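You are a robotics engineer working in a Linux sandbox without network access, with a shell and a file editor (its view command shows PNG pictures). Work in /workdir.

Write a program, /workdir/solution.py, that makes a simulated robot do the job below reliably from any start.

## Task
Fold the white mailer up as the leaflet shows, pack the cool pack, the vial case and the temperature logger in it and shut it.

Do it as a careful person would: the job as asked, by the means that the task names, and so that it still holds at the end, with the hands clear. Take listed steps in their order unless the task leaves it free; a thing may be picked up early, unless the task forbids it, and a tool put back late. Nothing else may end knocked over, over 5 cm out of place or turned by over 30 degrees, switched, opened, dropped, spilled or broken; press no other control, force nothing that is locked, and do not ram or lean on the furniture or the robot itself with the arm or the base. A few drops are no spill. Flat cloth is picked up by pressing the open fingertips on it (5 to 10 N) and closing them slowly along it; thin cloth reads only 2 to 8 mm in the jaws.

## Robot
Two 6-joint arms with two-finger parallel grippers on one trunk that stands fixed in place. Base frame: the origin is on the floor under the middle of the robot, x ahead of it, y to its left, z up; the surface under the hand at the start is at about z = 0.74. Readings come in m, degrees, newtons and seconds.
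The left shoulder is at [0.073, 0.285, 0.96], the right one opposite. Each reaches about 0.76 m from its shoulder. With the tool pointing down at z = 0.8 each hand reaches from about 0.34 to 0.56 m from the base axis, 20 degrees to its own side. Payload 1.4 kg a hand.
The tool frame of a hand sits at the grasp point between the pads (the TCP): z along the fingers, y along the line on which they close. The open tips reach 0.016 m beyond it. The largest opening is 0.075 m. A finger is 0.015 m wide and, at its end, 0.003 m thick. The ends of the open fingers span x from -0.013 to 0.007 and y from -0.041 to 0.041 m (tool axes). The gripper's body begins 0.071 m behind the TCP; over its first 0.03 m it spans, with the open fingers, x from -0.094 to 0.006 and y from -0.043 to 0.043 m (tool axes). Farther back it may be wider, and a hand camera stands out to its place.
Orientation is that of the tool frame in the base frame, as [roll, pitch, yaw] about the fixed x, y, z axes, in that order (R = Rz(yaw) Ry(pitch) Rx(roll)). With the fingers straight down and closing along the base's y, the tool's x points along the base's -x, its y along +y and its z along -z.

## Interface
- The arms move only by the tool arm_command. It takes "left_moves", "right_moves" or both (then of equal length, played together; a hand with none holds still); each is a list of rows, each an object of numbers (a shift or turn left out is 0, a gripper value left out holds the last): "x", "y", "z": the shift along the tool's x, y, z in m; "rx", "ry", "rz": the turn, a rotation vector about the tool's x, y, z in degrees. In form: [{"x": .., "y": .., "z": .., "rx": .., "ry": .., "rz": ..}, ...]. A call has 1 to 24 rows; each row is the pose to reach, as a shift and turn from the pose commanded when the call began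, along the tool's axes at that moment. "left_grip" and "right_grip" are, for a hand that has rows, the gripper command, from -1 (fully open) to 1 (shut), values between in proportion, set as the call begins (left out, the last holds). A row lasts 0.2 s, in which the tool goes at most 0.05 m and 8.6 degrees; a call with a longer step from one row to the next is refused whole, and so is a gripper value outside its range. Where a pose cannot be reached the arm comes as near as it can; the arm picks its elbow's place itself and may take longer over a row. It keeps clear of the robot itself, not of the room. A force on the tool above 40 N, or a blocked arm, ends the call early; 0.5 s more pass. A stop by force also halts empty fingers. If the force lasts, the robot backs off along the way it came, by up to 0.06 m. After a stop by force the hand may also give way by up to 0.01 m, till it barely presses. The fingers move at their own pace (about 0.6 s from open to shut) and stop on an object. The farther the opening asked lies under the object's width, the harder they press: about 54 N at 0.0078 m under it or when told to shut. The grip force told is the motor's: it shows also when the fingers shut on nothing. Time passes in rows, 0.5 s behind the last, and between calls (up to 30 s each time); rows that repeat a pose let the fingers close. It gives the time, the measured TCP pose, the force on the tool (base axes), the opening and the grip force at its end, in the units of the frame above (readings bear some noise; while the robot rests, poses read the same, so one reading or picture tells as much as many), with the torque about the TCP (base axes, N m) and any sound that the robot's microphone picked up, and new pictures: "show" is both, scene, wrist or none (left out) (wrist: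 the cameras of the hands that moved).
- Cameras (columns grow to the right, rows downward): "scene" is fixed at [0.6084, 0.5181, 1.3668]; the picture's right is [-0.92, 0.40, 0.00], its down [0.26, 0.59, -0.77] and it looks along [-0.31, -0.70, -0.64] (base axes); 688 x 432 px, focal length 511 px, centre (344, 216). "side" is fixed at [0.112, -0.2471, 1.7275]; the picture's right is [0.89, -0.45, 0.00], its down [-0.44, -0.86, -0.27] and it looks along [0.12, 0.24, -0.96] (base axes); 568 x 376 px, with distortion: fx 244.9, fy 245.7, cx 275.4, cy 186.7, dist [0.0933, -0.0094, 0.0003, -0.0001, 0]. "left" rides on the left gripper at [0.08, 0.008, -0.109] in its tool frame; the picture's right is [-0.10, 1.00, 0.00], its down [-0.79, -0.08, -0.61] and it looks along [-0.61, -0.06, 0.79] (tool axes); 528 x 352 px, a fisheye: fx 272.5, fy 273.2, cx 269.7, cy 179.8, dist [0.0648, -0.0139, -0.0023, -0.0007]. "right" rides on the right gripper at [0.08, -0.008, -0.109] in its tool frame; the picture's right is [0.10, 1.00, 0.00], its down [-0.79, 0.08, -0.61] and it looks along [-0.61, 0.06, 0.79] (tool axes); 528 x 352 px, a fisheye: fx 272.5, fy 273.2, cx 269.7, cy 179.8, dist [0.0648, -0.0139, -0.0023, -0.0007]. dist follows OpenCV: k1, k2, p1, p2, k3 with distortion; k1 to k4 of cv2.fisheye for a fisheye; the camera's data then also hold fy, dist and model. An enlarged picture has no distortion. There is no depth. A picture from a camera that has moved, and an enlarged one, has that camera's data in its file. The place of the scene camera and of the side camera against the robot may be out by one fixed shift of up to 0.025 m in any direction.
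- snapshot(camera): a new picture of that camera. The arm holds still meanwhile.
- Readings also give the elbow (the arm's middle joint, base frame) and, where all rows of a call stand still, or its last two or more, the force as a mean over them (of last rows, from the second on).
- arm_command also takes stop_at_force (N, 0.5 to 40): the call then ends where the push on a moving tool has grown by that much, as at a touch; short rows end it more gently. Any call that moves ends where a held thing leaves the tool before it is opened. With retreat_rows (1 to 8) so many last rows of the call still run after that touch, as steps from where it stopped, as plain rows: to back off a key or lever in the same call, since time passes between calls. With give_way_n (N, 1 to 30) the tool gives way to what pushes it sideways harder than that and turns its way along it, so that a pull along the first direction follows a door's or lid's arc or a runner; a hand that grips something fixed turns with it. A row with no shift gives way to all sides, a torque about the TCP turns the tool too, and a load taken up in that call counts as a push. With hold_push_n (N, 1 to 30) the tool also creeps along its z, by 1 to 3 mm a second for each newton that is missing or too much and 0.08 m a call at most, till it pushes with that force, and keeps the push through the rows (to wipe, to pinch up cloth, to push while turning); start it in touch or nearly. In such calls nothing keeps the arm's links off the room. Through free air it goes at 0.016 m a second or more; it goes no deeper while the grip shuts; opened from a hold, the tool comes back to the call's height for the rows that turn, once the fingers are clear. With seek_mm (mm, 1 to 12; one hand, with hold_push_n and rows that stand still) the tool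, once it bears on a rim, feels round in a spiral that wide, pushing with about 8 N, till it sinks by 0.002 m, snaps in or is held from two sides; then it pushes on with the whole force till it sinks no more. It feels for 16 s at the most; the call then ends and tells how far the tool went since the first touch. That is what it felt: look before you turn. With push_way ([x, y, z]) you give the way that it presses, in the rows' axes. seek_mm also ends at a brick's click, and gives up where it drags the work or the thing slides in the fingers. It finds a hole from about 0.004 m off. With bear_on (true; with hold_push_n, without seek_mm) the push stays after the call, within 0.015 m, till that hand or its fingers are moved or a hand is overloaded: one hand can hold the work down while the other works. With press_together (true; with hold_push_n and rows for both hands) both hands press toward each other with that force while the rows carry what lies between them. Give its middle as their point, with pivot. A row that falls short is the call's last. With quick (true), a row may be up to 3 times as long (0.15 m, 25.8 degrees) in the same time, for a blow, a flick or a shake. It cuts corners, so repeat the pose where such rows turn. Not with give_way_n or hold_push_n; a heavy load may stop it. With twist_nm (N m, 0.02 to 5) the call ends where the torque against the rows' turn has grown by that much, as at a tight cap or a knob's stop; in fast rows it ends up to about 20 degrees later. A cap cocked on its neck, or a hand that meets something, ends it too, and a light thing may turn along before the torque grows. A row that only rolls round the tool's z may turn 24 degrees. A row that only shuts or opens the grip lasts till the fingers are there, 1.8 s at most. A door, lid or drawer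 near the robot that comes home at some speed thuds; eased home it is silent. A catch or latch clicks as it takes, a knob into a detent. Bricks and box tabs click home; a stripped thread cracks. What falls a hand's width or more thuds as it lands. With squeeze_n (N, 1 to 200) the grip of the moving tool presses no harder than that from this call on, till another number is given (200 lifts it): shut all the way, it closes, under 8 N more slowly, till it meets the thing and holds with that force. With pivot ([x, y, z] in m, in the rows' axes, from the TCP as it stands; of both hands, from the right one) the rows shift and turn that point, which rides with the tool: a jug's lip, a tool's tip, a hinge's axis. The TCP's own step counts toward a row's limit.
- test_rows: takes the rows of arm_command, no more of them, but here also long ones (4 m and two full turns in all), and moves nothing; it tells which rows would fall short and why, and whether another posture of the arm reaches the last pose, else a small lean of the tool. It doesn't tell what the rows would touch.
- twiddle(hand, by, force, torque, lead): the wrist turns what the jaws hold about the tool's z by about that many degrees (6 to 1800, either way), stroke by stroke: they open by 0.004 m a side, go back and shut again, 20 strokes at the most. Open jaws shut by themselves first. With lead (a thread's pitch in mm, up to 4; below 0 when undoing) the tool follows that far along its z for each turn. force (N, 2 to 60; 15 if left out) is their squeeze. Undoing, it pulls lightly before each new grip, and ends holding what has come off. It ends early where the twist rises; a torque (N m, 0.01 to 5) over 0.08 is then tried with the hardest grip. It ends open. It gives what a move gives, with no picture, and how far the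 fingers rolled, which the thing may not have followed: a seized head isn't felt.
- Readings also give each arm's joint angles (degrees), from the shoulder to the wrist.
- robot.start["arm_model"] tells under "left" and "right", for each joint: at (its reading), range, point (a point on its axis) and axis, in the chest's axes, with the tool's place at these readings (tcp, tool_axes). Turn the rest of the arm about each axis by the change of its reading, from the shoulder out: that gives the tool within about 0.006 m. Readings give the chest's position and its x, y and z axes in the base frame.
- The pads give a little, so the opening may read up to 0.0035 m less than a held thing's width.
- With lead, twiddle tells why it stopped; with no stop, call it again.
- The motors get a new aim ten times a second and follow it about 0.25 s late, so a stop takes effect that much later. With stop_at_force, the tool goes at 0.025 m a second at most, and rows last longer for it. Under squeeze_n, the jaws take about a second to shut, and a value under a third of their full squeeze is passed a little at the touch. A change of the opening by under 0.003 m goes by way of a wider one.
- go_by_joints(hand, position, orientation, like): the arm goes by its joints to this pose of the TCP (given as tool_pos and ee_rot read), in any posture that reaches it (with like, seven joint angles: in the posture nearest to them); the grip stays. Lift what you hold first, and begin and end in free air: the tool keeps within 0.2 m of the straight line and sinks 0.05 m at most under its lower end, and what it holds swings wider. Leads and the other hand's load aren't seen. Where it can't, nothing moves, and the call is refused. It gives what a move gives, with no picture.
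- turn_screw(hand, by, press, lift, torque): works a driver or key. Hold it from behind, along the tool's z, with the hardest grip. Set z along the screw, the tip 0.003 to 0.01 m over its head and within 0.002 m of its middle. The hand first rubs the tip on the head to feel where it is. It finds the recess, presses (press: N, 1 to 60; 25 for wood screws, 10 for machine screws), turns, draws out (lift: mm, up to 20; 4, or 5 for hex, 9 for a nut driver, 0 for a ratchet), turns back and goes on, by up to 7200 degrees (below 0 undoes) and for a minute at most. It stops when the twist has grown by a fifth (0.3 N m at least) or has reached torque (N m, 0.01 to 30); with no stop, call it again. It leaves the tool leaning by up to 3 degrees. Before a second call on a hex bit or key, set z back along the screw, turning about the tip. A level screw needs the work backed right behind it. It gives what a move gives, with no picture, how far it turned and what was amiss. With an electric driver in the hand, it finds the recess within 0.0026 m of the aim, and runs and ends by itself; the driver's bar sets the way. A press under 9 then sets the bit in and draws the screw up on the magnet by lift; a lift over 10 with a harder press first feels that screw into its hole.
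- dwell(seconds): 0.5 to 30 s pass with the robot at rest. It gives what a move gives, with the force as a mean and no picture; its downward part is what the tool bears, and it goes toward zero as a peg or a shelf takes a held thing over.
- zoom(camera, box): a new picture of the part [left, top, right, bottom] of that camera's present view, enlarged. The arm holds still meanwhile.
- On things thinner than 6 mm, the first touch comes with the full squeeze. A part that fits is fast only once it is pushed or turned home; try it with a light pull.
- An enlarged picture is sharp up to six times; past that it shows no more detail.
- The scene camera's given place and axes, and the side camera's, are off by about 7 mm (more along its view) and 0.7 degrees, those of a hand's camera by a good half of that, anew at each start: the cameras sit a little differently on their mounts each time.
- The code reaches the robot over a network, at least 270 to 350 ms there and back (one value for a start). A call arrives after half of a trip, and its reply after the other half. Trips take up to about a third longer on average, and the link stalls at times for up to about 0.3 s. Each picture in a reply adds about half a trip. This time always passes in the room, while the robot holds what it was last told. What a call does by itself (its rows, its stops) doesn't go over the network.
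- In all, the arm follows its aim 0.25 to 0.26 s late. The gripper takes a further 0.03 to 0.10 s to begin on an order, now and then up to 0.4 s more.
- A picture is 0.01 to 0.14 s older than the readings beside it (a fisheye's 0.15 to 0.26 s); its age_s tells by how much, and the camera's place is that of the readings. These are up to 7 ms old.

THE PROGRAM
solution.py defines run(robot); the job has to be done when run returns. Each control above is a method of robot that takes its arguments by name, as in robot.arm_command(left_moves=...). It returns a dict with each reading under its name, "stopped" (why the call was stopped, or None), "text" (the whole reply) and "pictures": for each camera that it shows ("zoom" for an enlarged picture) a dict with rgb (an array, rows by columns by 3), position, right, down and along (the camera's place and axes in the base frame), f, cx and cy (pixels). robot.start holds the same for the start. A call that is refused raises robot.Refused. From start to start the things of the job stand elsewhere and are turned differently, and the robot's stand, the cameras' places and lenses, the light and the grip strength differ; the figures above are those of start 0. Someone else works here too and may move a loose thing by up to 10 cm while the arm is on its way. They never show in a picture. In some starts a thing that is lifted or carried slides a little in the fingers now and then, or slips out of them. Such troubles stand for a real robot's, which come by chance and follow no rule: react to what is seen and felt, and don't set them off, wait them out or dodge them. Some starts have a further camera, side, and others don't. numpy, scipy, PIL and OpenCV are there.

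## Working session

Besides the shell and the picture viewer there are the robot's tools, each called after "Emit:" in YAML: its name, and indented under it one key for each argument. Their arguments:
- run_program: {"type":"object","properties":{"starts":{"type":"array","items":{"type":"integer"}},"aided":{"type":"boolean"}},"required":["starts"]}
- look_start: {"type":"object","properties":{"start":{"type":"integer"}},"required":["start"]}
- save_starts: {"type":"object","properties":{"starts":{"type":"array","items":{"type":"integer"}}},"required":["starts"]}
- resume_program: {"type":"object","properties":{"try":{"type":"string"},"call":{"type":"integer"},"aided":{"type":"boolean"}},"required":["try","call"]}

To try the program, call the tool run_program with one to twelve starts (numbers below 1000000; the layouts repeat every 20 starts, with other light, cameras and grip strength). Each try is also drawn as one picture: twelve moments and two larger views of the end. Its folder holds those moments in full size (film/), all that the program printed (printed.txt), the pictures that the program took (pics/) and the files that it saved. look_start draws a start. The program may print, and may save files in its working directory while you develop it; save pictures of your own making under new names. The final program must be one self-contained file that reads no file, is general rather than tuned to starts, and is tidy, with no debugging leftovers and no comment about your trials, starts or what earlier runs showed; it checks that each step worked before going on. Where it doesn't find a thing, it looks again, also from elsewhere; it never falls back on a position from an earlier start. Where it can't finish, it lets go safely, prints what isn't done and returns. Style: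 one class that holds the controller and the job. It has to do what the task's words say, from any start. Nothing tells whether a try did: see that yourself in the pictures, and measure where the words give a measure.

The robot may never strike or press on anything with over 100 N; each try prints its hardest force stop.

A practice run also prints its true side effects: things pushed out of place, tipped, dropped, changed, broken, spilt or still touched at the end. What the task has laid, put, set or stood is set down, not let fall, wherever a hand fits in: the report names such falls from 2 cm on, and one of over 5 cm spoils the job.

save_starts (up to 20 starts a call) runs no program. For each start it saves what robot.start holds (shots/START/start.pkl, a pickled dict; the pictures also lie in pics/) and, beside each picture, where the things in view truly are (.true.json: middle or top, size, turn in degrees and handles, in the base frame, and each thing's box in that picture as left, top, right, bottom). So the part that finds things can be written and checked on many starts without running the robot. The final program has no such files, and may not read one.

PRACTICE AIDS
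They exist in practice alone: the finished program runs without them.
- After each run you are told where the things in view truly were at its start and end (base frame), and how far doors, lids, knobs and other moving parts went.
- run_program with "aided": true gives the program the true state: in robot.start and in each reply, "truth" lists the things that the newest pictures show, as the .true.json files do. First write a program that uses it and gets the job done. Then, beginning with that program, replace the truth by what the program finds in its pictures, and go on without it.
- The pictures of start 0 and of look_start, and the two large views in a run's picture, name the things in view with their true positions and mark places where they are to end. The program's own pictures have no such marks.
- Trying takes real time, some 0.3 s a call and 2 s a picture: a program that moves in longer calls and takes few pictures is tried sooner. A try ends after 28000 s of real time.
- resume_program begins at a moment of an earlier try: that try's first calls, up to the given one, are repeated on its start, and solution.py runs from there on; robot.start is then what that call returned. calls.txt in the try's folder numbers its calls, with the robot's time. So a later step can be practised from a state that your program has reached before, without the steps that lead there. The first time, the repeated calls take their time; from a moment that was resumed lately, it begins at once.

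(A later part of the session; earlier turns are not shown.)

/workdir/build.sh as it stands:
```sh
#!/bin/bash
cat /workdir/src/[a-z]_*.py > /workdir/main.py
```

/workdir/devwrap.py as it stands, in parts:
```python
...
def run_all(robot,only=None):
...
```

```bash
cd /workdir && cat devwrap.py && cat src/f_job.py src/z_run.py && cat dg.sh
```

```text
# logging subclass of the real program (development only)
import sys, pickle, json, os, time, traceback, inspect
sys.path.insert(0,'/workdir')
import numpy as np, cv2
import main
from main import *
np.set_printoptions(precision=1,suppress=True,linewidth=200)
SH={'front wall':'front','back wall':'back','lid':'lid','tuck flap':'tuck'}
for s_ in HANDS:
    for n,k in (('front ear','front ear'),('back ear','back ear'),('outer wall','wall'),('wall top','top'),('inner wall','inner'),('lid wing','wing')): SH[s_+' '+n]=s_+' '+k
AB={'front':'F','back':'B','lid':'lid','tuck':'tuck'}
for s_ in HANDS:
    for n,k in (('front ear','fe'),('back ear','be'),('wall','o'),('top','t'),('inner','i'),('wing','w')): AB[s_+' '+n]=s_[0].upper()+k
PV={'front wall':(-51.5,0),'back wall':(51.5,0),'left outer wall':(0,93.4),'right outer wall':(0,-93.4)}
def read_truth(r):
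    ang={}; items={}; P=[];Q=[]; yaw=None; extra=None
    for t in r.get('truth') or []:
        n=t['name']
        if 'now' in t and n[13:] in SH: ang[SH[n[13:]]]=t['now']
        if n=='white mailer': P.append((0,0));Q.append(t['centre'][:2]); yaw=np.radians(t['yaw']+90); extra=(round(t['centre'][2]*1000-741),t.get('tilt'))
        if n[13:] in PV and 'pivot' in t: P.append(PV[n[13:]]);Q.append(t['pivot'][:2])
        if n in ITEMS: items[n]=np.r_[np.array(t['centre'][:2])*1000,t['yaw']+90,t['centre'][2]*1000-740,t.get('tilt',0)]
    place=None
    if len(P)>1 or yaw is not None:
        P=np.array(P,float);Q=np.array(Q)*1000; p=P-P.mean(0); q=Q-Q.mean(0)
        if len(P)>2 or yaw is None: yaw=np.arctan2((p[:,0]*q[:,1]-p[:,1]*q[:,0]).sum(),(p*q).sum())
        place=np.r_[Q.mean(0)-turn(UP,yaw)[:2,:2]@P.mean(0),np.degrees(yaw)]
    return place,ang,items,extra
class Counter:
    def __init__(s,robot,d): s.r=robot; s.d=d; s.start=robot.start; s.Refused=robot.Refused
    def __getattr__(s,name):
        f=getattr(s.r,name)
        def g(**a):
            r=f(**a); s.d.n+=1; s.d.seen(r); return r
        return g
def fmt(ang,thr=0.6): return ' '.join(f'{AB[k]}={v:.0f}' for k,v in ang.items() if abs(v)>thr)
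class Dev(Packer):
    def __init__(s,robot,state=None):
        s.n=0; s.out=open('log.txt','w'); s.tplace=None; s.tang={}; s.titems={}; s.textra=None; s.fresh={}; s.gauge=np.eye(4); s.shown={}
        s.data=[]; s.shots=[]; s.t0=time.time(); s.ims=[]; s.states={}
        if state:
            s.robot=Counter(robot,s); s.reply=robot.start
            s.__dict__.update(pickle.load(open(f'/workdir/runs/{state[0]}/state.pkl','rb'))[state[1]]); s.seen(robot.start); s.load=None; s.attempt=0; s.clicked=False; s.adrift=getattr(s,"adrift",set())
        else: s.seen(robot.start); super().__init__(Counter(robot,s))
    def log(s,*a): print(*a,file=s.out,flush=True)
    def mark(s,name=''):
        skip=('send','robot','reply','out','data','shots','ims','states','t0','views')
        s.states[s.n]=pickle.loads(pickle.dumps({k:v for k,v in s.__dict__.items() if k not in skip}))
        pickle.dump(s.states,open('state.pkl','wb')); s.log(f'== {s.n} {name} t={s.reply.get("t")} real={time.time()-s.t0:.0f}')
    def seen(s,r):
        p,a,i,e=read_truth(r); s.fresh=a
        if p is not None: s.tplace=p
        s.tang.update(a); s.titems.update(i); s.textra=e
    def true_place(s,p=None):
        M=s.gauge@on_table(s.tplace if p is None else p); return np.r_[M[:2,3],np.degrees(np.arctan2(M[1,0],M[0,0]))]
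    def caller(s):
        names=[f.function+':'+str(f.lineno) for f in inspect.stack(0)[2:8] if f.function not in('play','move','settle','take_views','<listcomp>','<lambda>','snap')]
        return names[0] if names else ''
    def send(s,rows,options):
        super().send(rows,options); r=s.reply; o=[]
        for h in HANDS:
            if h not in rows[0]:
                a=s.arms[h]
                if a.way.force.any():
                    e=((apply(s.measured(h),a.way.point)-apply(a.way.pose,a.way.point))@s.box[:3,:3])*[1,SIDE[h],1]
                    if np.abs(e-s.__dict__.get('lasthold',0)).max()>1.5: o.append(f'({h[0]} e{e} f{np.array(r[h+"_wrist_force"])})'); s.lasthold=e
                continue
            a=s.arms[h]; e=apply(s.measured(h),a.way.point)-apply(a.way.pose,a.way.point); m=np.array([1,SIDE[h],1])
            o.append(f'{h[0]} {s.tip(h)} e{(e@s.box[:3,:3])*m}'+(f' F{(a.way.force@s.box[:3,:3])*m}' if a.way.force.any() else '')+(f' w{s.opening(h):.0f}' if s.opening(h)>0.5 else '')+(f' g{r[h+"_gripper_force"]:.0f}' if r[h+'_gripper_force']>2 and s.opening(h)>0.5 else ''))
            s.data.append((s.n,h,a.sent,read_joints(r,h),a.way.force,r[h+'_wrist_force'],rows[-2][h][2] if len(rows)>1 else None))
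        ch={k:v for k,v in s.fresh.items() if abs(v-s.shown.get(k,0))>1}; s.shown.update(ch)
        d=''
        if s.tplace is not None and s.place.any():
            dp=s.true_place()-s.place
            if np.abs(dp).max()>1.5: d=f'dp{dp}'
            if s.textra and (abs(s.textra[0])>2): d+=f' z{s.textra}'
        extra=[k+': '+str(v) for k,v in r.items() if not (k in('t','text','stopped','truth','pictures') or k.startswith(('left_','right_','chest')) or 'allow a turn' in k or 'stops so far' in k)]
        s.log(s.n,s.caller(),*o,'|',fmt(ch,-1),d,*extra)
    def view(s,hand):
        v=super().view(hand); p=s.reply['pictures'][hand]
        s.shots.append(dict(n=s.n,hand=hand,picture=p,joints=v.joints,camera=v.camera,tplace=s.tplace,gauge=s.gauge,tang=dict(s.tang),fresh=dict(s.fresh),titems=dict(s.titems),place=np.array(s.place),angles=dict(s.angles),who=s.caller()))
        return v
    def sight_blank(s,view,place):
        r=super().sight_blank(view,place)
        if r is None: s.log('  no sight',view.hand)
        return r
    def calibrate(s,views):
        t=time.time(); s.log('coarse',s.place,'true',s.tplace)
        if not super().calibrate(views): s.log('NOT CALIBRATED'); return False
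        for h,a in s.arms.items():
            x=a.errors; E=[]
            for seen in s.blank_sightings[-1][1]:
                if seen.hand==h:
                    A=s.box@seen.camera@np.linalg.inv(camera_mount(a)); B=tool_pose(a,seen.joints); E.append(np.r_[B[:3,3]-A[:3,3],apart(A,B)[1]])
            s.log(' ',h,np.degrees(x[:6]),x[6:9],np.degrees(x[9:12]),x[12:15],np.degrees(x[15:18]),round(x[18],2),'rms',np.sqrt(np.mean(np.square(E),0)),'tips',np.nanstd(s.fingertips[h],0).ravel())
        s.log('place',s.place,'true',s.tplace,f'{time.time()-t:.1f}s')
        if s.tplace is not None: s.gauge=s.box@np.linalg.inv(on_table(s.tplace))
        return True
    def sight_near(s,view,name):
        r=super().sight_near(view,name); s.log_items([name]); return r
    def find_items(s,views,names):
        super().find_items(views,names); s.log_items(names)
    def fit_state(s,views,expected):
        t=time.time(); f=super().fit_state(views,expected)
        def show(n):
            a=f.angles[n]; t=s.tang.get(n,0)
            return f"{AB[n]}={a:.0f}"+(f"/{t:.0f}{'' if n in s.fresh else '?'}" if abs(a-t)>2.5 else '')
        s.log('  look',f.place,'err',f.place-s.true_place() if s.tplace is not None else '',f'sh {f.share:.2f} {time.time()-t:.0f}s',*[show(n) for n in HINGES if max(abs(f.angles[n]),abs(s.tang.get(n,0)))>2.5],*(['amiss',[AB.get(n,n) for n in f.amiss]] if f.amiss else []))
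        s.shots[-1].update(expected=expected,fit=f)
        return f
    def look(s,*a,**k):
        r=super().look(*a,**k); s.mark('look'); return r
    def clear_hands(s):
        s.log('  clear_hands',sys.exc_info()[1]); super().clear_hands()
    def log_items(s,names):
        for n in names:
            t=s.true_place(s.titems[n][:3]) if n in s.titems else None; e=None
            if t is not None and n in s.items: e=s.items[n]-t; e[2]=(e[2]+90)%180-90
            s.log('  item',n,s.items.get(n),'err',e)
    def map_table(s,views):
        super().map_table(views); s.log('near',s.near,'far',s.far,'left',s.left); cv2.imwrite('room.png',np.clip(s.room[::-1,::-1]*3+(s.room[::-1,::-1]>0)*60,0,255).astype(np.uint8))
    def save(s):
        pickle.dump(s.data,open('data.pkl','wb')); pickle.dump(s.shots,open('shots.pkl','wb')); s.mark('end')
    def guarded(s,f):
        try: f()
        except Exception: s.log(traceback.format_exc())
        s.save()

def find_state(robot):
    import glob,re
    t=robot.start['t']
    if t<1: return None
    for f in sorted(glob.glob('/workdir/runs/*/log.txt'))[::-1]:
        for n,tt in re.findall(r'^== (\d+) .* t=([\d.]+) ',open(f).read(),re.M):
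            if abs(float(tt)-t)<0.05: return f.split('/')[-2],int(n)
    raise Exception('no state for t=%s'%t)
def run_all(robot,only=None):
    state=find_state(robot); d=Dev(robot,state); d.log('state',state)
    def job():
        steps=[d.prepare,d.lift_lid,d.pry_walls,d.raise_walls,d.turn_ears,d.lock_sides,d.pack_all,d.turn_flaps,d.shut]
        if state: steps=steps[5 if max(d.angles[h+' wall'] for h in HANDS)>30 else 4 if d.angles['back']>70 else 1:]
        for step in steps:
            step(); d.mark(step.__name__); d.save()
            if step.__name__==only: break
    d.guarded(job)

    # ------------------------------------------------------------ the job

    def achieve(self, goal, done, expected, station, *action, tries=4):
        """Repeats an action, with a new look after each try, until its goal is seen to be reached."""
        for self.attempt in range(tries):
            if done():
                return
            try:
                self.bring_to(station)
                action[0](*action[1:])
            except (RuntimeError, self.robot.Refused) as trouble:
                print(f"Trying again for {goal}: {trouble}")
                self.clear_hands()
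            self.look(expected)
        if not done():
            raise RuntimeError(f"gave up on {goal}")

    def beyond(self, angle, *names):
        return lambda: all(self.angles[name] >= angle for name in names)

    def side_angle(self, hand):
        return sum(self.angles[f"{hand} {name}"] for name in ("wall", "top", "inner"))

    def is_locked(self, hand):
        return self.side_angle(hand) > 245 and self.angles[hand + " wall"] > 82

    def prepare(self):
        self.survey()
        flat = self.station(288, farthest=360)
        self.make_room(flat)
        self.look()
        self.bring_to(flat)
        self.calibrate(self.tour(CLOSE_UPS))

    def lift_lid(self):
        def attempt():
            if self.angles["right wing"] < 7 or self.attempt % 3 == 2:
                self.pry_wing()
            else:
                self.raise_lid()

        self.achieve("a lifted lid", self.beyond(30, "back"), {"back": 42, "right wing": 12},
                     self.station(288, farthest=360), attempt, tries=8)

    def pry_walls(self):
        self.achieve("a lifted front wall", self.beyond(4.5, "front"), {"front": 7}, self.station(0, 130, 402),
                     self.pry_front, tries=6)
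        for hand in HANDS:
            self.achieve(f"a lifted {hand} side", lambda: self.side_angle(hand) > 9, {hand + " inner": 15},
                         self.station(farthest=402), self.pry_side, hand, tries=6)

    def raise_walls(self):
        for wall, station, action in (("front", self.station(farthest=402), self.fold_front),
                                      ("back", self.station(205), self.fold_back)):
            expected = {wall: 88, f"left {wall} ear": -35, f"right {wall} ear": -35, "lid": self.angles["lid"]}
            self.achieve(f"an upright {wall} wall", self.beyond(80, wall), expected, station, action)

    def turn_ears(self):
        for hand in HANDS[::-1]:
            ears = [f"{hand} {wall} ear" for wall in WALLS]
            self.achieve(f"turned-in {hand} ears", self.beyond(EAR_ANGLE, *ears), dict.fromkeys([*ears, *WALLS], 85),
                         self.station(188), self.holding, self.fold_ears, hand)

    def lock_sides(self):
        for hand in HANDS:
            expected = dict.fromkeys([f"{hand} wall", f"{hand} top", f"{hand} inner", *WALLS], 88)
            self.achieve(f"a locked {hand} side", lambda: self.is_locked(hand), expected, self.station(),
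                         self.holding, self.fold_side, hand)

    def pack_all(self):
        for name in SLOTS:
            self.achieve(f"a packed {name}", lambda: name in self.packed, {}, self.station(), self.pack, name, tries=6)

    def turn_flaps(self):
        for hand in HANDS:
            self.achieve(f"a folded {hand} wing", self.beyond(82, hand + " wing"), {hand + " wing": 88}, self.station(),
                         self.holding, self.fold_wing, hand)
        self.achieve("a folded tuck flap", self.beyond(42, "tuck"), {"tuck": 50, "lid": self.angles["lid"]},
                     self.station(), self.holding, self.fold_tuck, "right")

    def shut(self):
        self.achieve("a shut lid", self.beyond(82, "lid"), {"lid": 90, "tuck": 88}, self.station(), self.shut_lid, "right")

    def do_job(self):
        steps = {"making room": self.prepare, "lifting the lid": self.lift_lid, "lifting the walls' edges": self.pry_walls,
                 "raising the front and back walls": self.raise_walls, "turning the ears in": self.turn_ears,
                 "locking the side walls": self.lock_sides, "packing": self.pack_all,
                 "folding the wings and the tuck flap": self.turn_flaps, "shutting the lid": self.shut}
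        for number, step in enumerate(steps.values()):
            try:
                step()
            except (RuntimeError, self.robot.Refused) as trouble:
                print(f"Stopped: {trouble}. Not done: {', '.join(list(steps)[number:])}.")
                self.clear_hands()
                return
        self.play({hand: [self.home(hand)] for hand in HANDS})
        print("The mailer is folded, packed and shut.")


def run(robot):
    Packer(robot).do_job()
#!/bin/bash
# digest of runs
for d in "$@"; do echo "## $d"; python - "$d" <<'P'
import sys,re
d=sys.argv[1]; L=open(d+'/log.txt').read().split('\n'); out=[]; looks=0
for l in L:
    if l.startswith('  look'): looks+=1
    m=re.match(r'== (\d+) (\w+) t=([\d.]+)',l)
    if m and m[2] not in('look','end'): out.append(f'{m[2]}@{m[1]}({looks})'); looks=0
    if m and m[2]=='end': last=f'end@{m[1]} t={m[3]} ({looks})'
    if 'Error' in l and not l.startswith(' ') or 'clear_hands' in l and 'None' not in l and l.startswith('  clear') or 'heard' in l and 'click' not in l: out.append('\n   !'+l.strip()[:170]+'\n  ')
print('  ',' '.join(out),last)
P
head -12 $d/printed.txt | cut -c1-200; done
```

```bash
cd /workdir && ./build.sh && cat > solution.py <<'E'
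import sys; sys.path.insert(0,'/workdir')
from devwrap import *
def run(robot): run_all(robot)
E
python -c "import main; print('ok')"
```

```text
ok
```

Emit:
run_program:
  starts: [14,16,8,7,13,1,2,4,15,19,25,38]
  aided: true

```text
start 14: the program ran to its end; ended at 1120 s after 425 calls; force stops 0; side effects: none; picture: runs/063_start14/film.png
truly, at the start (base frame, m): white mailer middle [0.247, -0.056, 0.741], turned -89.0 degrees; cool pack middle [0.204, 0.368, 0.748], turned 169.0 degrees; white mailer inside top [0.251, -0.056, 0.743], turned -89.0 degrees; vial case middle [0.354, -0.277, 0.749], turned 117.0 degrees; temperature logger middle [0.349, -0.394, 0.748], turned 57.0 degrees; white mailer right back ear middle [0.328, -0.167, 0.741], turned to 0.0 degrees (shut 90.0, open 0.0); white mailer right inner wall middle [0.25, -0.244, 0.741], turned to -0.0 degrees (shut 90.0, open 0.0); white mailer right wall top middle [0.25, -0.212, 0.741], turned to -0.0 degrees (shut 90.0, open 0.0); white mailer right outer wall middle [0.249, -0.179, 0.741], turned to -0.0 degrees (shut 90.0, open 0.0); white mailer right lid wing middle [0.409, -0.156, 0.741], turned to 0.0 degrees (shut 90.0, open 0.0); white mailer left outer wall middle [0.244, 0.067, 0.741], turned to -0.0 degrees (shut 90.0, open 0.0); white mailer left back ear middle [0.324, 0.058, 0.741], turned to 0.0 degrees (shut 90.0, open 0.0); white mailer left wall top middle [0.243, 0.1, 0.741], turned to -0.0 degrees (shut 90.0, open 0.0); white mailer back wall middle [0.328, -0.054, 0.741], turned to -0.0 degrees (shut 90.0, open 0.0); white mailer left inner wall middle [0.243, 0.132, 0.741], turned to -0.0 degrees (shut 90.0, open 0.0); white mailer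 left front ear middle [0.165, 0.055, 0.741], turned to -0.0 degrees (shut 90.0, open 0.0)
truly, at the end (base frame, m): white mailer middle [0.414, 0.004, 0.741], turned -89.0 degrees; cool pack middle [0.204, 0.368, 0.748], turned 169.0 degrees; white mailer inside top [0.418, 0.004, 0.743], turned -89.0 degrees; vial case middle [0.46, -0.405, 0.749], turned 74.0 degrees; temperature logger middle [0.349, -0.394, 0.748], turned 57.0 degrees; white mailer left wall top middle [0.412, 0.094, 0.801], turned to 80.0 degrees (shut 90.0, open 0.0); white mailer right wall top middle [0.415, -0.086, 0.801], turned to 80.3 degrees (shut 90.0, open 0.0); white mailer right lid wing middle [0.473, -0.098, 0.851], turned to 11.4 degrees (shut 90.0, open 0.0); white mailer left lid wing middle [0.473, 0.108, 0.85], turned to 0.1 degrees (shut 90.0, open 0.0); white mailer right front ear middle [0.386, -0.087, 0.77], turned to 89.4 degrees (shut 90.0, open 0.0); white mailer left inner wall middle [0.412, 0.09, 0.773], turned to 99.2 degrees (shut 90.0, open 0.0); white mailer left outer wall middle [0.412, 0.097, 0.771], turned to 89.6 degrees (shut 90.0, open 0.0); white mailer right inner wall middle [0.415, -0.083, 0.773], turned to 98.9 degrees (shut 90.0, open 0.0); white mailer right outer wall middle [0.415, -0.09, 0.771], turned to 89.6 degrees (shut 90.0, open 0.0); white mailer left back ear middle [0.444, 0.094, 0.771], turned to 89.4 degrees (shut 90.0, open 0.0); white mailer right back ear middle [0.447, -0.086, 0.771], turned to 89.4 degrees (shut 90.0, open 0.0)
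truly, parts that move: white mailer right back ear turns from 90 (shut) to 0 (open) degrees: 0 at the start, -62.7 to 158.4 on the way, 89.4 at the end; white mailer right inner wall turns from 90 (shut) to 0 (open) degrees: -0 at the start, -0.4 to 109.2 on the way, 98.9 at the end; white mailer right wall top turns from 90 (shut) to 0 (open) degrees: -0 at the start, -0.1 to 95.1 on the way, 80.3 at the end; white mailer right outer wall turns from 90 (shut) to 0 (open) degrees: -0 at the start, -0.9 to 90.5 on the way, 89.6 at the end; white mailer right lid wing turns from 90 (shut) to 0 (open) degrees: 0 at the start, 0 to 32.4 on the way, 11.4 at the end; white mailer left outer wall turns from 90 (shut) to 0 (open) degrees: -0 at the start, -0.3 to 90.5 on the way, 89.6 at the end; white mailer left back ear turns from 90 (shut) to 0 (open) degrees: 0 at the start, -62.7 to 170.3 on the way, 89.4 at the end; white mailer left wall top turns from 90 (shut) to 0 (open) degrees: -0 at the start, -0 to 94.6 on the way, 80 at the end
Trying again for a packed cool pack: the left hand fell short of its pose
Trying again for a packed cool pack: the left hand fell short of its pose
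Trying again for a packed cool pack: the cool pack can't be gripped
Trying again for a packed cool pack: the left hand fell short of its pose
Trying again for a packed cool pack: the left hand fell short of its pose
Trying again for a packed cool pack: the left hand fell short of its pose

start 16: the program ran to its end; ended at 871 s after 345 calls; force stops 0; side effects: none; picture: runs/063_start16/film.png
truly, at the start (base frame, m): white mailer middle [0.269, 0.066, 0.741], turned -87.0 degrees; cool pack middle [0.326, 0.403, 0.748], turned 85.0 degrees; white mailer inside top [0.273, 0.066, 0.743], turned -87.0 degrees; vial case middle [0.41, -0.199, 0.749], turned -79.0 degrees; temperature logger middle [0.279, -0.329, 0.748], turned 82.0 degrees; white mailer left back ear middle [0.343, 0.181, 0.741], turned to 0.0 degrees (shut 90.0, open 0.0); white mailer left lid wing middle [0.424, 0.176, 0.741], turned to 0.0 degrees (shut 90.0, open 0.0); white mailer right inner wall middle [0.277, -0.122, 0.741], turned to -0.0 degrees (shut 90.0, open 0.0); white mailer left outer wall middle [0.263, 0.188, 0.741], turned to -0.0 degrees (shut 90.0, open 0.0); white mailer back wall middle [0.35, 0.069, 0.741], turned to -0.0 degrees (shut 90.0, open 0.0); white mailer right wall top middle [0.275, -0.09, 0.741], turned to -0.0 degrees (shut 90.0, open 0.0); white mailer left wall top middle [0.262, 0.221, 0.741], turned to -0.0 degrees (shut 90.0, open 0.0); white mailer right back ear middle [0.353, -0.043, 0.741], turned to 0.0 degrees (shut 90.0, open 0.0); white mailer lid middle [0.429, 0.073, 0.741], turned to -0.0 degrees (shut 90.0, open 0.0); white mailer right outer wall middle [0.274, -0.057, 0.741], turned to -0.0 degrees (shut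 90.0, open 0.0); white mailer left inner wall middle [0.26, 0.253, 0.741], turned to -0.0 degrees (shut 90.0, open 0.0)
truly, at the end (base frame, m): white mailer middle [0.387, 0.04, 0.741], turned -89.0 degrees; cool pack middle [0.326, 0.403, 0.748], turned 85.0 degrees; white mailer inside top [0.391, 0.04, 0.743], turned -89.0 degrees; vial case middle [0.443, -0.414, 0.749], turned -107.0 degrees; temperature logger middle [0.279, -0.329, 0.748], turned 82.0 degrees; white mailer left inner wall middle [0.386, 0.143, 0.805], turned to 71.9 degrees (shut 90.0, open 0.0); white mailer left lid wing middle [0.443, 0.144, 0.85], turned to 0.0 degrees (shut 90.0, open 0.0); white mailer right lid wing middle [0.443, -0.063, 0.851], turned to 8.0 degrees (shut 90.0, open 0.0); white mailer left wall top middle [0.386, 0.169, 0.792], turned to 36.3 degrees (shut 90.0, open 0.0); white mailer left front ear middle [0.358, 0.13, 0.769], turned to 88.7 degrees (shut 90.0, open 0.0); white mailer right front ear middle [0.36, -0.053, 0.769], turned to 84.4 degrees (shut 90.0, open 0.0); white mailer left outer wall middle [0.386, 0.151, 0.765], turned to 52.0 degrees (shut 90.0, open 0.0); white mailer left back ear middle [0.416, 0.13, 0.77], turned to 89.5 degrees (shut 90.0, open 0.0); white mailer right back ear middle [0.418, -0.05, 0.77], turned to 89.4 degrees (shut 90.0, open 0.0); white mailer tuck flap middle [0.452, 0.041, 0.926], turned to -0.0 degrees (shut 90.0, open 0.0); white mailer lid middle [0.445, 0.04, 0.85], turned to -4.5 degrees (shut 90.0, open 0.0)
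truly, parts that move: white mailer left back ear turns from 90 (shut) to 0 (open) degrees: 0 at the start, -71.7 to 172 on the way, 89.5 at the end; white mailer left lid wing turns from 90 (shut) to 0 (open) degrees: 0 at the start, 0 to 0.1 on the way, 0 at the end; white mailer right inner wall turns from 90 (shut) to 0 (open) degrees: -0 at the start, -0.1 to 36.9 on the way, 14.3 at the end; white mailer left outer wall turns from 90 (shut) to 0 (open) degrees: -0 at the start, -0.2 to 90.5 on the way, 52 at the end; white mailer back wall turns from 90 (shut) to 0 (open) degrees: -0 at the start, -0.1 to 161 on the way, 89.2 at the end; white mailer right wall top turns from 90 (shut) to 0 (open) degrees: -0 at the start, -0 to 8.4 on the way, 0.2 at the end; white mailer left wall top turns from 90 (shut) to 0 (open) degrees: -0 at the start, -0.5 to 68.5 on the way, 36.3 at the end; white mailer right back ear turns from 90 (shut) to 0 (open) degrees: 0 at the start, -71.7 to 159.7 on the way, 89.4 at the end

start 8: the program ran to its end; ended at 1197 s after 506 calls; force stops 0; side effects: none; picture: runs/063_start8/film.png
truly, at the start (base frame, m): white mailer middle [0.47, -0.135, 0.741], turned -84.0 degrees; cool pack middle [0.577, 0.156, 0.748], turned -59.0 degrees; white mailer inside top [0.474, -0.135, 0.743], turned -84.0 degrees; vial case middle [0.673, -0.313, 0.749], turned 69.0 degrees; temperature logger middle [0.668, -0.401, 0.748], turned -25.0 degrees; white mailer right front ear middle [0.403, -0.256, 0.741], turned to -0.0 degrees (shut 90.0, open 0.0); white mailer right wall top middle [0.487, -0.29, 0.741], turned to -0.0 degrees (shut 90.0, open 0.0); white mailer right outer wall middle [0.484, -0.257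, 0.741], turned to -0.0 degrees (shut 90.0, open 0.0); white mailer left front ear middle [0.379, -0.032, 0.741], turned to -0.0 degrees (shut 90.0, open 0.0); white mailer right inner wall middle [0.491, -0.322, 0.741], turned to -0.0 degrees (shut 90.0, open 0.0); white mailer front wall middle [0.39, -0.144, 0.741], turned to 0.0 degrees (shut 90.0, open 0.0); white mailer left inner wall middle [0.449, 0.051, 0.741], turned to -0.0 degrees (shut 90.0, open 0.0); white mailer left wall top middle [0.453, 0.02, 0.741], turned to -0.0 degrees (shut 90.0, open 0.0); white mailer left outer wall middle [0.457, -0.013, 0.741], turned to -0.0 degrees (shut 90.0, open 0.0); white mailer right back ear middle [0.562, -0.238, 0.741], turned to 0.0 degrees (shut 90.0, open 0.0); white mailer back wall middle [0.551, -0.126, 0.741], turned to -0.0 degrees (shut 90.0, open 0.0)
truly, at the end (base frame, m): white mailer middle [0.415, -0.047, 0.741], turned -90.0 degrees; cool pack middle [0.411, -0.003, 0.751], turned -90.0 degrees; white mailer inside top [0.419, -0.047, 0.743], turned -90.0 degrees; vial case middle [0.419, -0.051, 0.752], turned 88.0 degrees; temperature logger middle [0.413, -0.096, 0.751], turned -89.0 degrees; white mailer left wall top middle [0.415, 0.043, 0.801], turned to 78.1 degrees (shut 90.0, open 0.0); white mailer right wall top middle [0.416, -0.137, 0.801], turned to 80.3 degrees (shut 90.0, open 0.0); white mailer left front ear middle [0.385, 0.043, 0.77], turned to 89.6 degrees (shut 90.0, open 0.0); white mailer left lid wing middle [0.416, 0.035, 0.777], turned to 89.0 degrees (shut 90.0, open 0.0); white mailer right lid wing middle [0.417, -0.129, 0.777], turned to 89.0 degrees (shut 90.0, open 0.0); white mailer left inner wall middle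 [0.415, 0.039, 0.773], turned to 101.1 degrees (shut 90.0, open 0.0); white mailer right inner wall middle [0.416, -0.134, 0.773], turned to 98.9 degrees (shut 90.0, open 0.0); white mailer left outer wall middle [0.415, 0.046, 0.771], turned to 89.7 degrees (shut 90.0, open 0.0); white mailer right outer wall middle [0.416, -0.141, 0.771], turned to 89.6 degrees (shut 90.0, open 0.0); white mailer lid middle [0.416, -0.047, 0.798], turned to 91.3 degrees (shut 90.0, open 0.0); white mailer front wall middle [0.363, -0.048, 0.771], turned to 89.1 degrees (shut 90.0, open 0.0)
truly, parts that move: white mailer right front ear turns from 90 (shut) to 0 (open) degrees: -0 at the start, -73.6 to 167.1 on the way, 89.4 at the end; white mailer right wall top turns from 90 (shut) to 0 (open) degrees: -0 at the start, -0 to 92.6 on the way, 80.3 at the end; white mailer right outer wall turns from 90 (shut) to 0 (open) degrees: -0 at the start, -0.8 to 90.5 on the way, 89.6 at the end; white mailer left front ear turns from 90 (shut) to 0 (open) degrees: -0 at the start, -73.6 to 166.8 on the way, 89.6 at the end; white mailer right inner wall turns from 90 (shut) to 0 (open) degrees: -0 at the start, -0 to 109.7 on the way, 98.9 at the end; white mailer front wall turns from 90 (shut) to 0 (open) degrees: 0 at the start, 0 to 159.9 on the way, 89.1 at the end; white mailer left inner wall turns from 90 (shut) to 0 (open) degrees: -0 at the start, -0 to 110.7 on the way, 101.1 at the end; white mailer left wall top turns from 90 (shut) to 0 (open) degrees: -0 at the start, -0.5 to 90 on the way, 78.1 at the end

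start 7: the program ran to its end; ended at 1178 s after 494 calls; force stops 0; side effects: none; picture: runs/063_start7/film.png
truly, at the start (base frame, m): white mailer middle [0.306, -0.063, 0.741], turned -103.0 degrees; cool pack middle [0.474, 0.174, 0.748], turned 70.0 degrees; white mailer inside top [0.309, -0.064, 0.743], turned -103.0 degrees; vial case middle [0.292, -0.341, 0.749], turned 153.0 degrees; temperature logger middle [0.458, -0.302, 0.748], turned 48.0 degrees; white mailer left front ear middle [0.253, 0.064, 0.741], turned to -0.0 degrees (shut 90.0, open 0.0); white mailer left outer wall middle [0.332, 0.057, 0.741], turned to -0.0 degrees (shut 90.0, open 0.0); white mailer left wall top middle [0.34, 0.089, 0.741], turned to -0.0 degrees (shut 90.0, open 0.0); white mailer left inner wall middle [0.347, 0.12, 0.741], turned to -0.0 degrees (shut 90.0, open 0.0); white mailer front wall middle [0.227, -0.046, 0.741], turned to 0.0 degrees (shut 90.0, open 0.0); white mailer left back ear middle [0.408, 0.029, 0.741], turned to 0.0 degrees (shut 90.0, open 0.0); white mailer back wall middle [0.385, -0.081, 0.741], turned to -0.0 degrees (shut 90.0, open 0.0); white mailer right inner wall middle [0.264, -0.247, 0.741], turned to -0.0 degrees (shut 90.0, open 0.0); white mailer right wall top middle [0.271, -0.215, 0.741], turned to -0.0 degrees (shut 90.0, open 0.0); white mailer right outer wall middle [0.279, -0.183, 0.741], turned to -0.0 degrees (shut 90.0, open 0.0); white mailer right back ear middle [0.358, -0.19, 0.741], turned to 0.0 degrees (shut 90.0, open 0.0)
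truly, at the end (base frame, m): white mailer middle [0.406, -0.046, 0.741], turned -90.0 degrees; cool pack middle [0.406, -0.002, 0.751], turned 87.0 degrees; white mailer inside top [0.41, -0.046, 0.743], turned -90.0 degrees; vial case middle [0.402, -0.052, 0.752], turned 89.0 degrees; temperature logger middle [0.405, -0.097, 0.751], turned 91.0 degrees; white mailer right wall top middle [0.406, -0.136, 0.801], turned to 83.0 degrees (shut 90.0, open 0.0); white mailer left wall top middle [0.406, 0.044, 0.8], turned to 94.6 degrees (shut 90.0, open 0.0); white mailer right front ear middle [0.376, -0.136, 0.771], turned to 89.4 degrees (shut 90.0, open 0.0); white mailer left front ear middle [0.375, 0.044, 0.771], turned to 89.4 degrees (shut 90.0, open 0.0); white mailer right lid wing middle [0.407, -0.127, 0.777], turned to 92.8 degrees (shut 90.0, open 0.0); white mailer left lid wing middle [0.407, 0.037, 0.777], turned to 89.0 degrees (shut 90.0, open 0.0); white mailer right outer wall middle [0.406, -0.139, 0.771], turned to 89.6 degrees (shut 90.0, open 0.0); white mailer right inner wall middle [0.406, -0.132, 0.773], turned to 96.2 degrees (shut 90.0, open 0.0); white mailer left outer wall middle [0.406, 0.048, 0.771], turned to 89.6 degrees (shut 90.0, open 0.0); white mailer left inner wall middle [0.406, 0.041, 0.771], turned to 84.7 degrees (shut 90.0, open 0.0); white mailer right back ear middle [0.435, -0.136, 0.769], turned to 89.5 degrees (shut 90.0, open 0.0)
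truly, parts that move: white mailer left front ear turns from 90 (shut) to 0 (open) degrees: -0 at the start, -65 to 166 on the way, 89.4 at the end; white mailer left outer wall turns from 90 (shut) to 0 (open) degrees: -0 at the start, -0.2 to 90.5 on the way, 89.6 at the end; white mailer left wall top turns from 90 (shut) to 0 (open) degrees: -0 at the start, -0 to 98.3 on the way, 94.6 at the end; white mailer left inner wall turns from 90 (shut) to 0 (open) degrees: -0 at the start, -0 to 110 on the way, 84.7 at the end; white mailer front wall turns from 90 (shut) to 0 (open) degrees: 0 at the start, 0 to 157.6 on the way, 86.6 at the end; white mailer left back ear turns from 90 (shut) to 0 (open) degrees: 0 at the start, -69.1 to 168.9 on the way, 89.5 at the end; white mailer back wall turns from 90 (shut) to 0 (open) degrees: -0 at the start, -0.1 to 160.4 on the way, 91.3 at the end; white mailer right inner wall turns from 90 (shut) to 0 (open) degrees: -0 at the start, -0.1 to 106.8 on the way, 96.2 at the end

start 13: the program ran to its end; ended at 116 s after 52 calls; force stops 0; side effects: none; picture: runs/063_start13/film.png
truly, at the start (base frame, m): white mailer middle [0.328, 0.032, 0.741], turned -80.0 degrees; cool pack middle [0.462, 0.309, 0.748], turned -161.0 degrees; white mailer inside top [0.332, 0.033, 0.743], turned -80.0 degrees; vial case middle [0.34, -0.275, 0.749], turned -103.0 degrees; temperature logger middle [0.513, -0.237, 0.748], turned 60.0 degrees; white mailer left outer wall middle [0.307, 0.154, 0.741], turned to -0.0 degrees (shut 90.0, open 0.0); white mailer left wall top middle [0.302, 0.186, 0.741], turned to -0.0 degrees (shut 90.0, open 0.0); white mailer left back ear middle [0.387, 0.157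, 0.741], turned to 0.0 degrees (shut 90.0, open 0.0); white mailer left front ear middle [0.231, 0.13, 0.741], turned to -0.0 degrees (shut 90.0, open 0.0); white mailer left inner wall middle [0.296, 0.217, 0.741], turned to -0.0 degrees (shut 90.0, open 0.0); white mailer back wall middle [0.408, 0.046, 0.741], turned to -0.0 degrees (shut 90.0, open 0.0); white mailer front wall middle [0.249, 0.019, 0.741], turned to 0.0 degrees (shut 90.0, open 0.0); white mailer left lid wing middle [0.469, 0.162, 0.741], turned to 0.0 degrees (shut 90.0, open 0.0); white mailer lid middle [0.486, 0.06, 0.741], turned to -0.0 degrees (shut 90.0, open 0.0); white mailer right outer wall middle [0.349, -0.089, 0.741], turned to -0.0 degrees (shut 90.0, open 0.0); white mailer right back ear middle [0.426, -0.065, 0.741], turned to 0.0 degrees (shut 90.0, open 0.0)
truly, at the end (base frame, m): white mailer middle [0.328, 0.032, 0.741], turned -80.0 degrees; cool pack middle [0.469, 0.405, 0.748], turned 108.0 degrees; white mailer inside top [0.332, 0.033, 0.743], turned -80.0 degrees; vial case middle [0.34, -0.275, 0.749], turned -103.0 degrees; temperature logger middle [0.513, -0.237, 0.748], turned 60.0 degrees; white mailer right inner wall middle [0.36, -0.153, 0.741], turned to -0.0 degrees (shut 90.0, open 0.0); white mailer right wall top middle [0.355, -0.121, 0.741], turned to -0.0 degrees (shut 90.0, open 0.0); white mailer left inner wall middle [0.296, 0.217, 0.741], turned to -0.0 degrees (shut 90.0, open 0.0); white mailer left wall top middle [0.302, 0.186, 0.741], turned to -0.0 degrees (shut 90.0, open 0.0); white mailer right outer wall middle [0.349, -0.089, 0.741], turned to -0.0 degrees (shut 90.0, open 0.0); white mailer right front ear middle [0.269, -0.092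, 0.741], turned to -0.0 degrees (shut 90.0, open 0.0); white mailer left back ear middle [0.387, 0.157, 0.741], turned to 0.0 degrees (shut 90.0, open 0.0); white mailer left outer wall middle [0.307, 0.154, 0.741], turned to -0.0 degrees (shut 90.0, open 0.0); white mailer left lid wing middle [0.469, 0.162, 0.741], turned to 0.0 degrees (shut 90.0, open 0.0); white mailer right back ear middle [0.426, -0.065, 0.741], turned to 0.0 degrees (shut 90.0, open 0.0); white mailer left front ear middle [0.231, 0.13, 0.741], turned to -0.0 degrees (shut 90.0, open 0.0)
truly, parts that move: white mailer left outer wall turns from 90 (shut) to 0 (open) degrees: -0 at the start, -0 to -0 on the way, -0 at the end; white mailer left wall top turns from 90 (shut) to 0 (open) degrees: -0 at the start, -0 to -0 on the way, -0 at the end; white mailer left back ear turns from 90 (shut) to 0 (open) degrees: 0 at the start, 0 to 0 on the way, 0 at the end; white mailer left front ear turns from 90 (shut) to 0 (open) degrees: -0 at the start, -0 to -0 on the way, -0 at the end; white mailer left inner wall turns from 90 (shut) to 0 (open) degrees: -0 at the start, -0 to -0 on the way, -0 at the end; white mailer back wall turns from 90 (shut) to 0 (open) degrees: -0 at the start, -0 to -0 on the way, -0 at the end; white mailer front wall turns from 90 (shut) to 0 (open) degrees: 0 at the start, 0 to 0 on the way, 0 at the end; white mailer left lid wing turns from 90 (shut) to 0 (open) degrees: 0 at the start, 0 to 0 on the way, 0 at the end

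start 1: the program ran to its end; ended at 1476 s after 591 calls; force stops 0; side effects: none; picture: runs/063_start1/film.png
truly, at the start (base frame, m): white mailer middle [0.376, -0.155, 0.741], turned -87.0 degrees; cool pack middle [0.49, 0.167, 0.748], turned -37.0 degrees; white mailer inside top [0.38, -0.154, 0.743], turned -87.0 degrees; vial case middle [0.527, -0.344, 0.749], turned 169.0 degrees; temperature logger middle [0.292, -0.343, 0.748], turned 163.0 degrees; white mailer left front ear middle [0.29, -0.047, 0.741], turned to -0.0 degrees (shut 90.0, open 0.0); white mailer left wall top middle [0.367, 0.001, 0.741], turned to -0.0 degrees (shut 90.0, open 0.0); white mailer left inner wall middle [0.365, 0.033, 0.741], turned to -0.0 degrees (shut 90.0, open 0.0); white mailer left outer wall middle [0.369, -0.032, 0.741], turned to -0.0 degrees (shut 90.0, open 0.0); white mailer right front ear middle [0.303, -0.271, 0.741], turned to -0.0 degrees (shut 90.0, open 0.0); white mailer front wall middle [0.295, -0.159, 0.741], turned to 0.0 degrees (shut 90.0, open 0.0); white mailer left back ear middle [0.449, -0.038, 0.741], turned to 0.0 degrees (shut 90.0, open 0.0); white mailer right outer wall middle [0.383, -0.277, 0.741], turned to -0.0 degrees (shut 90.0, open 0.0); white mailer right wall top middle [0.385, -0.31, 0.741], turned to -0.0 degrees (shut 90.0, open 0.0); white mailer right inner wall middle [0.387, -0.342, 0.741], turned to -0.0 degrees (shut 90.0, open 0.0); white mailer back wall middle [0.457, -0.15, 0.741], turned to -0.0 degrees (shut 90.0, open 0.0)
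truly, at the end (base frame, m): white mailer middle [0.469, -0.045, 0.741], turned -89.0 degrees; cool pack middle [0.454, 0.017, 0.751], turned -89.0 degrees; white mailer inside top [0.473, -0.045, 0.743], turned -89.0 degrees; vial case middle [0.454, -0.053, 0.752], turned 91.0 degrees; temperature logger middle [0.449, -0.116, 0.751], turned 91.0 degrees; white mailer right lid wing middle [0.484, -0.127, 0.833], turned to 91.4 degrees (shut 90.0, open 0.0); white mailer left lid wing middle [0.482, 0.036, 0.833], turned to 92.9 degrees (shut 90.0, open 0.0); white mailer right wall top middle [0.47, -0.135, 0.801], turned to 82.8 degrees (shut 90.0, open 0.0); white mailer left wall top middle [0.468, 0.045, 0.801], turned to 89.7 degrees (shut 90.0, open 0.0); white mailer tuck flap middle [0.452, -0.045, 0.883], turned to 69.5 degrees (shut 90.0, open 0.0); white mailer right front ear middle [0.44, -0.136, 0.77], turned to 89.4 degrees (shut 90.0, open 0.0); white mailer left front ear middle [0.438, 0.045, 0.77], turned to 89.4 degrees (shut 90.0, open 0.0); white mailer right inner wall middle [0.47, -0.132, 0.773], turned to 96.4 degrees (shut 90.0, open 0.0); white mailer right outer wall middle [0.47, -0.139, 0.771], turned to 89.5 degrees (shut 90.0, open 0.0); white mailer left outer wall middle [0.467, 0.048, 0.771], turned to 89.5 degrees (shut 90.0, open 0.0); white mailer left inner wall middle [0.468, 0.041, 0.772], turned to 89.6 degrees (shut 90.0, open 0.0)
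truly, parts that move: white mailer left front ear turns from 90 (shut) to 0 (open) degrees: -0 at the start, -71.6 to 165.1 on the way, 89.4 at the end; white mailer left wall top turns from 90 (shut) to 0 (open) degrees: -0 at the start, -0 to 94.9 on the way, 89.7 at the end; white mailer left inner wall turns from 90 (shut) to 0 (open) degrees: -0 at the start, -0.1 to 109.4 on the way, 89.6 at the end; white mailer left outer wall turns from 90 (shut) to 0 (open) degrees: -0 at the start, -0.2 to 90.5 on the way, 89.5 at the end; white mailer right front ear turns from 90 (shut) to 0 (open) degrees: -0 at the start, -71.6 to 168.1 on the way, 89.4 at the end; white mailer front wall turns from 90 (shut) to 0 (open) degrees: 0 at the start, 0 to 159.2 on the way, 88.2 at the end; white mailer left back ear turns from 90 (shut) to 0 (open) degrees: 0 at the start, -58.4 to 166.4 on the way, 89.4 at the end; white mailer right outer wall turns from 90 (shut) to 0 (open) degrees: -0 at the start, -0.8 to 90.5 on the way, 89.5 at the end
Trying again for a shut lid: stopped in row 1 (right hand): the held thing left the tool; the commanded pose is now the measured one
Trying again for a shut lid: the mailer doesn't slide into place
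Trying again for a shut lid: the mailer doesn't slide into place
Trying again for a shut lid: the mailer doesn't slide into place

start 2: the program ran to its end; ended at 1175 s after 498 calls; force stops 0; side effects: none; picture: runs/063_start2/film.png
truly, at the start (base frame, m): white mailer middle [0.269, -0.108, 0.741], turned -65.0 degrees; cool pack middle [0.514, 0.158, 0.748], turned 38.0 degrees; white mailer inside top [0.273, -0.107, 0.743], turned -65.0 degrees; vial case middle [0.371, -0.366, 0.749], turned -70.0 degrees; temperature logger middle [0.315, -0.438, 0.748], turned 92.0 degrees; white mailer left back ear middle [0.293, 0.027, 0.741], turned to 0.0 degrees (shut 90.0, open 0.0); white mailer left outer wall middle [0.217, 0.003, 0.741], turned to -0.0 degrees (shut 90.0, open 0.0); white mailer left wall top middle [0.203, 0.033, 0.741], turned to -0.0 degrees (shut 90.0, open 0.0); white mailer left lid wing middle [0.371, 0.053, 0.741], turned to 0.0 degrees (shut 90.0, open 0.0); white mailer left inner wall middle [0.189, 0.062, 0.741], turned to -0.0 degrees (shut 90.0, open 0.0); white mailer back wall middle [0.342, -0.074, 0.741], turned to -0.0 degrees (shut 90.0, open 0.0); white mailer left front ear middle [0.149, -0.04, 0.741], turned to -0.0 degrees (shut 90.0, open 0.0); white mailer lid middle [0.414, -0.04, 0.741], turned to -0.0 degrees (shut 90.0, open 0.0); white mailer front wall middle [0.196, -0.142, 0.741], turned to 0.0 degrees (shut 90.0, open 0.0); white mailer tuck flap middle [0.483, -0.008, 0.741], turned to -0.0 degrees (shut 90.0, open 0.0); white mailer right inner wall middle [0.348, -0.279, 0.741], turned to -0.0 degrees (shut 90.0, open 0.0)
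truly, at the end (base frame, m): white mailer middle [0.417, -0.04, 0.741], turned -92.0 degrees; cool pack middle [0.418, 0.005, 0.751], turned 86.0 degrees; vial case middle [0.416, -0.046, 0.752], turned -93.0 degrees; temperature logger middle [0.413, -0.09, 0.751], turned 89.0 degrees; white mailer left wall top middle [0.42, 0.051, 0.801], turned to 80.1 degrees (shut 90.0, open 0.0); white mailer right wall top middle [0.413, -0.13, 0.801], turned to 78.8 degrees (shut 90.0, open 0.0); white mailer left front ear middle [0.39, 0.051, 0.77], turned to 89.5 degrees (shut 90.0, open 0.0); white mailer right front ear middle [0.384, -0.129, 0.77], turned to 89.5 degrees (shut 90.0, open 0.0); white mailer left lid wing middle [0.421, 0.043, 0.777], turned to 89.0 degrees (shut 90.0, open 0.0); white mailer left inner wall middle [0.42, 0.047, 0.773], turned to 99.1 degrees (shut 90.0, open 0.0); white mailer left outer wall middle [0.42, 0.054, 0.771], turned to 89.6 degrees (shut 90.0, open 0.0); white mailer right lid wing middle [0.415, -0.119, 0.777], turned to 96.4 degrees (shut 90.0, open 0.0); white mailer right inner wall middle [0.414, -0.126, 0.773], turned to 100.4 degrees (shut 90.0, open 0.0); white mailer right outer wall middle [0.413, -0.133, 0.771], turned to 89.6 degrees (shut 90.0, open 0.0); white mailer left back ear middle [0.448, 0.049, 0.769], turned to 89.5 degrees (shut 90.0, open 0.0); white mailer right back ear middle [0.442, -0.131, 0.769], turned to 89.5 degrees (shut 90.0, open 0.0)
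truly, parts that move: white mailer left back ear turns from 90 (shut) to 0 (open) degrees: 0 at the start, -69.6 to 166.1 on the way, 89.5 at the end; white mailer left outer wall turns from 90 (shut) to 0 (open) degrees: -0 at the start, -0.2 to 90.5 on the way, 89.6 at the end; white mailer left wall top turns from 90 (shut) to 0 (open) degrees: -0 at the start, -0 to 91.4 on the way, 80.1 at the end; white mailer left lid wing turns from 90 (shut) to 0 (open) degrees: 0 at the start, 0 to 164.3 on the way, 89 at the end; white mailer left inner wall turns from 90 (shut) to 0 (open) degrees: -0 at the start, -0.2 to 110 on the way, 99.1 at the end; white mailer back wall turns from 90 (shut) to 0 (open) degrees: -0 at the start, -0.1 to 160.6 on the way, 91.3 at the end; white mailer left front ear turns from 90 (shut) to 0 (open) degrees: -0 at the start, -75.9 to 164.9 on the way, 89.5 at the end; white mailer lid turns from 90 (shut) to 0 (open) degrees: -0 at the start, -16.7 to 91.4 on the way, 91.3 at the end

start 4: the program ran to its end; ended at 1058 s after 457 calls; force stops 0; side effects: none; picture: runs/063_start4/film.png
truly, at the start (base frame, m): white mailer middle [0.292, 0.051, 0.741], turned -78.0 degrees; cool pack middle [0.415, 0.298, 0.748], turned 109.0 degrees; white mailer inside top [0.296, 0.052, 0.743], turned -78.0 degrees; vial case middle [0.453, -0.26, 0.749], turned -10.0 degrees; temperature logger middle [0.519, -0.137, 0.748], turned -74.0 degrees; white mailer left back ear middle [0.345, 0.178, 0.741], turned to 0.0 degrees (shut 90.0, open 0.0); white mailer left lid wing middle [0.426, 0.187, 0.741], turned to 0.0 degrees (shut 90.0, open 0.0); white mailer back wall middle [0.371, 0.069, 0.741], turned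 to -0.0 degrees (shut 90.0, open 0.0); white mailer left outer wall middle [0.265, 0.171, 0.741], turned to -0.0 degrees (shut 90.0, open 0.0); white mailer lid middle [0.448, 0.085, 0.741], turned to -0.0 degrees (shut 90.0, open 0.0); white mailer left wall top middle [0.258, 0.204, 0.741], turned to -0.0 degrees (shut 90.0, open 0.0); white mailer left inner wall middle [0.252, 0.235, 0.741], turned to -0.0 degrees (shut 90.0, open 0.0); white mailer tuck flap middle [0.522, 0.102, 0.741], turned to -0.0 degrees (shut 90.0, open 0.0); white mailer left front ear middle [0.19, 0.144, 0.741], turned to -0.0 degrees (shut 90.0, open 0.0); white mailer front wall middle [0.213, 0.034, 0.741], turned to 0.0 degrees (shut 90.0, open 0.0); white mailer right back ear middle [0.393, -0.042, 0.741], turned to 0.0 degrees (shut 90.0, open 0.0)
truly, at the end (base frame, m): white mailer middle [0.408, 0.007, 0.741], turned -91.0 degrees; cool pack middle [0.405, 0.053, 0.751], turned 90.0 degrees; white mailer inside top [0.412, 0.007, 0.743], turned -91.0 degrees; vial case middle [0.413, 0.001, 0.752], turned -91.0 degrees; temperature logger middle [0.407, -0.045, 0.751], turned -91.0 degrees; white mailer right wall top middle [0.407, -0.083, 0.801], turned to 79.5 degrees (shut 90.0, open 0.0); white mailer left wall top middle [0.409, 0.097, 0.801], turned to 88.6 degrees (shut 90.0, open 0.0); white mailer left front ear middle [0.38, 0.097, 0.77], turned to 89.4 degrees (shut 90.0, open 0.0); white mailer right front ear middle [0.378, -0.083, 0.77], turned to 89.4 degrees (shut 90.0, open 0.0); white mailer right lid wing middle [0.409, -0.075, 0.777], turned to 89.0 degrees (shut 90.0, open 0.0); white mailer left lid wing middle [0.41, 0.089, 0.777], turned to 89.1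 degrees (shut 90.0, open 0.0); white mailer right inner wall middle [0.408, -0.079, 0.773], turned to 99.7 degrees (shut 90.0, open 0.0); white mailer right outer wall middle [0.407, -0.087, 0.771], turned to 89.6 degrees (shut 90.0, open 0.0); white mailer left outer wall middle [0.409, 0.1, 0.771], turned to 89.5 degrees (shut 90.0, open 0.0); white mailer left inner wall middle [0.409, 0.093, 0.772], turned to 90.7 degrees (shut 90.0, open 0.0); white mailer right back ear middle [0.436, -0.083, 0.769], turned to 89.5 degrees (shut 90.0, open 0.0)
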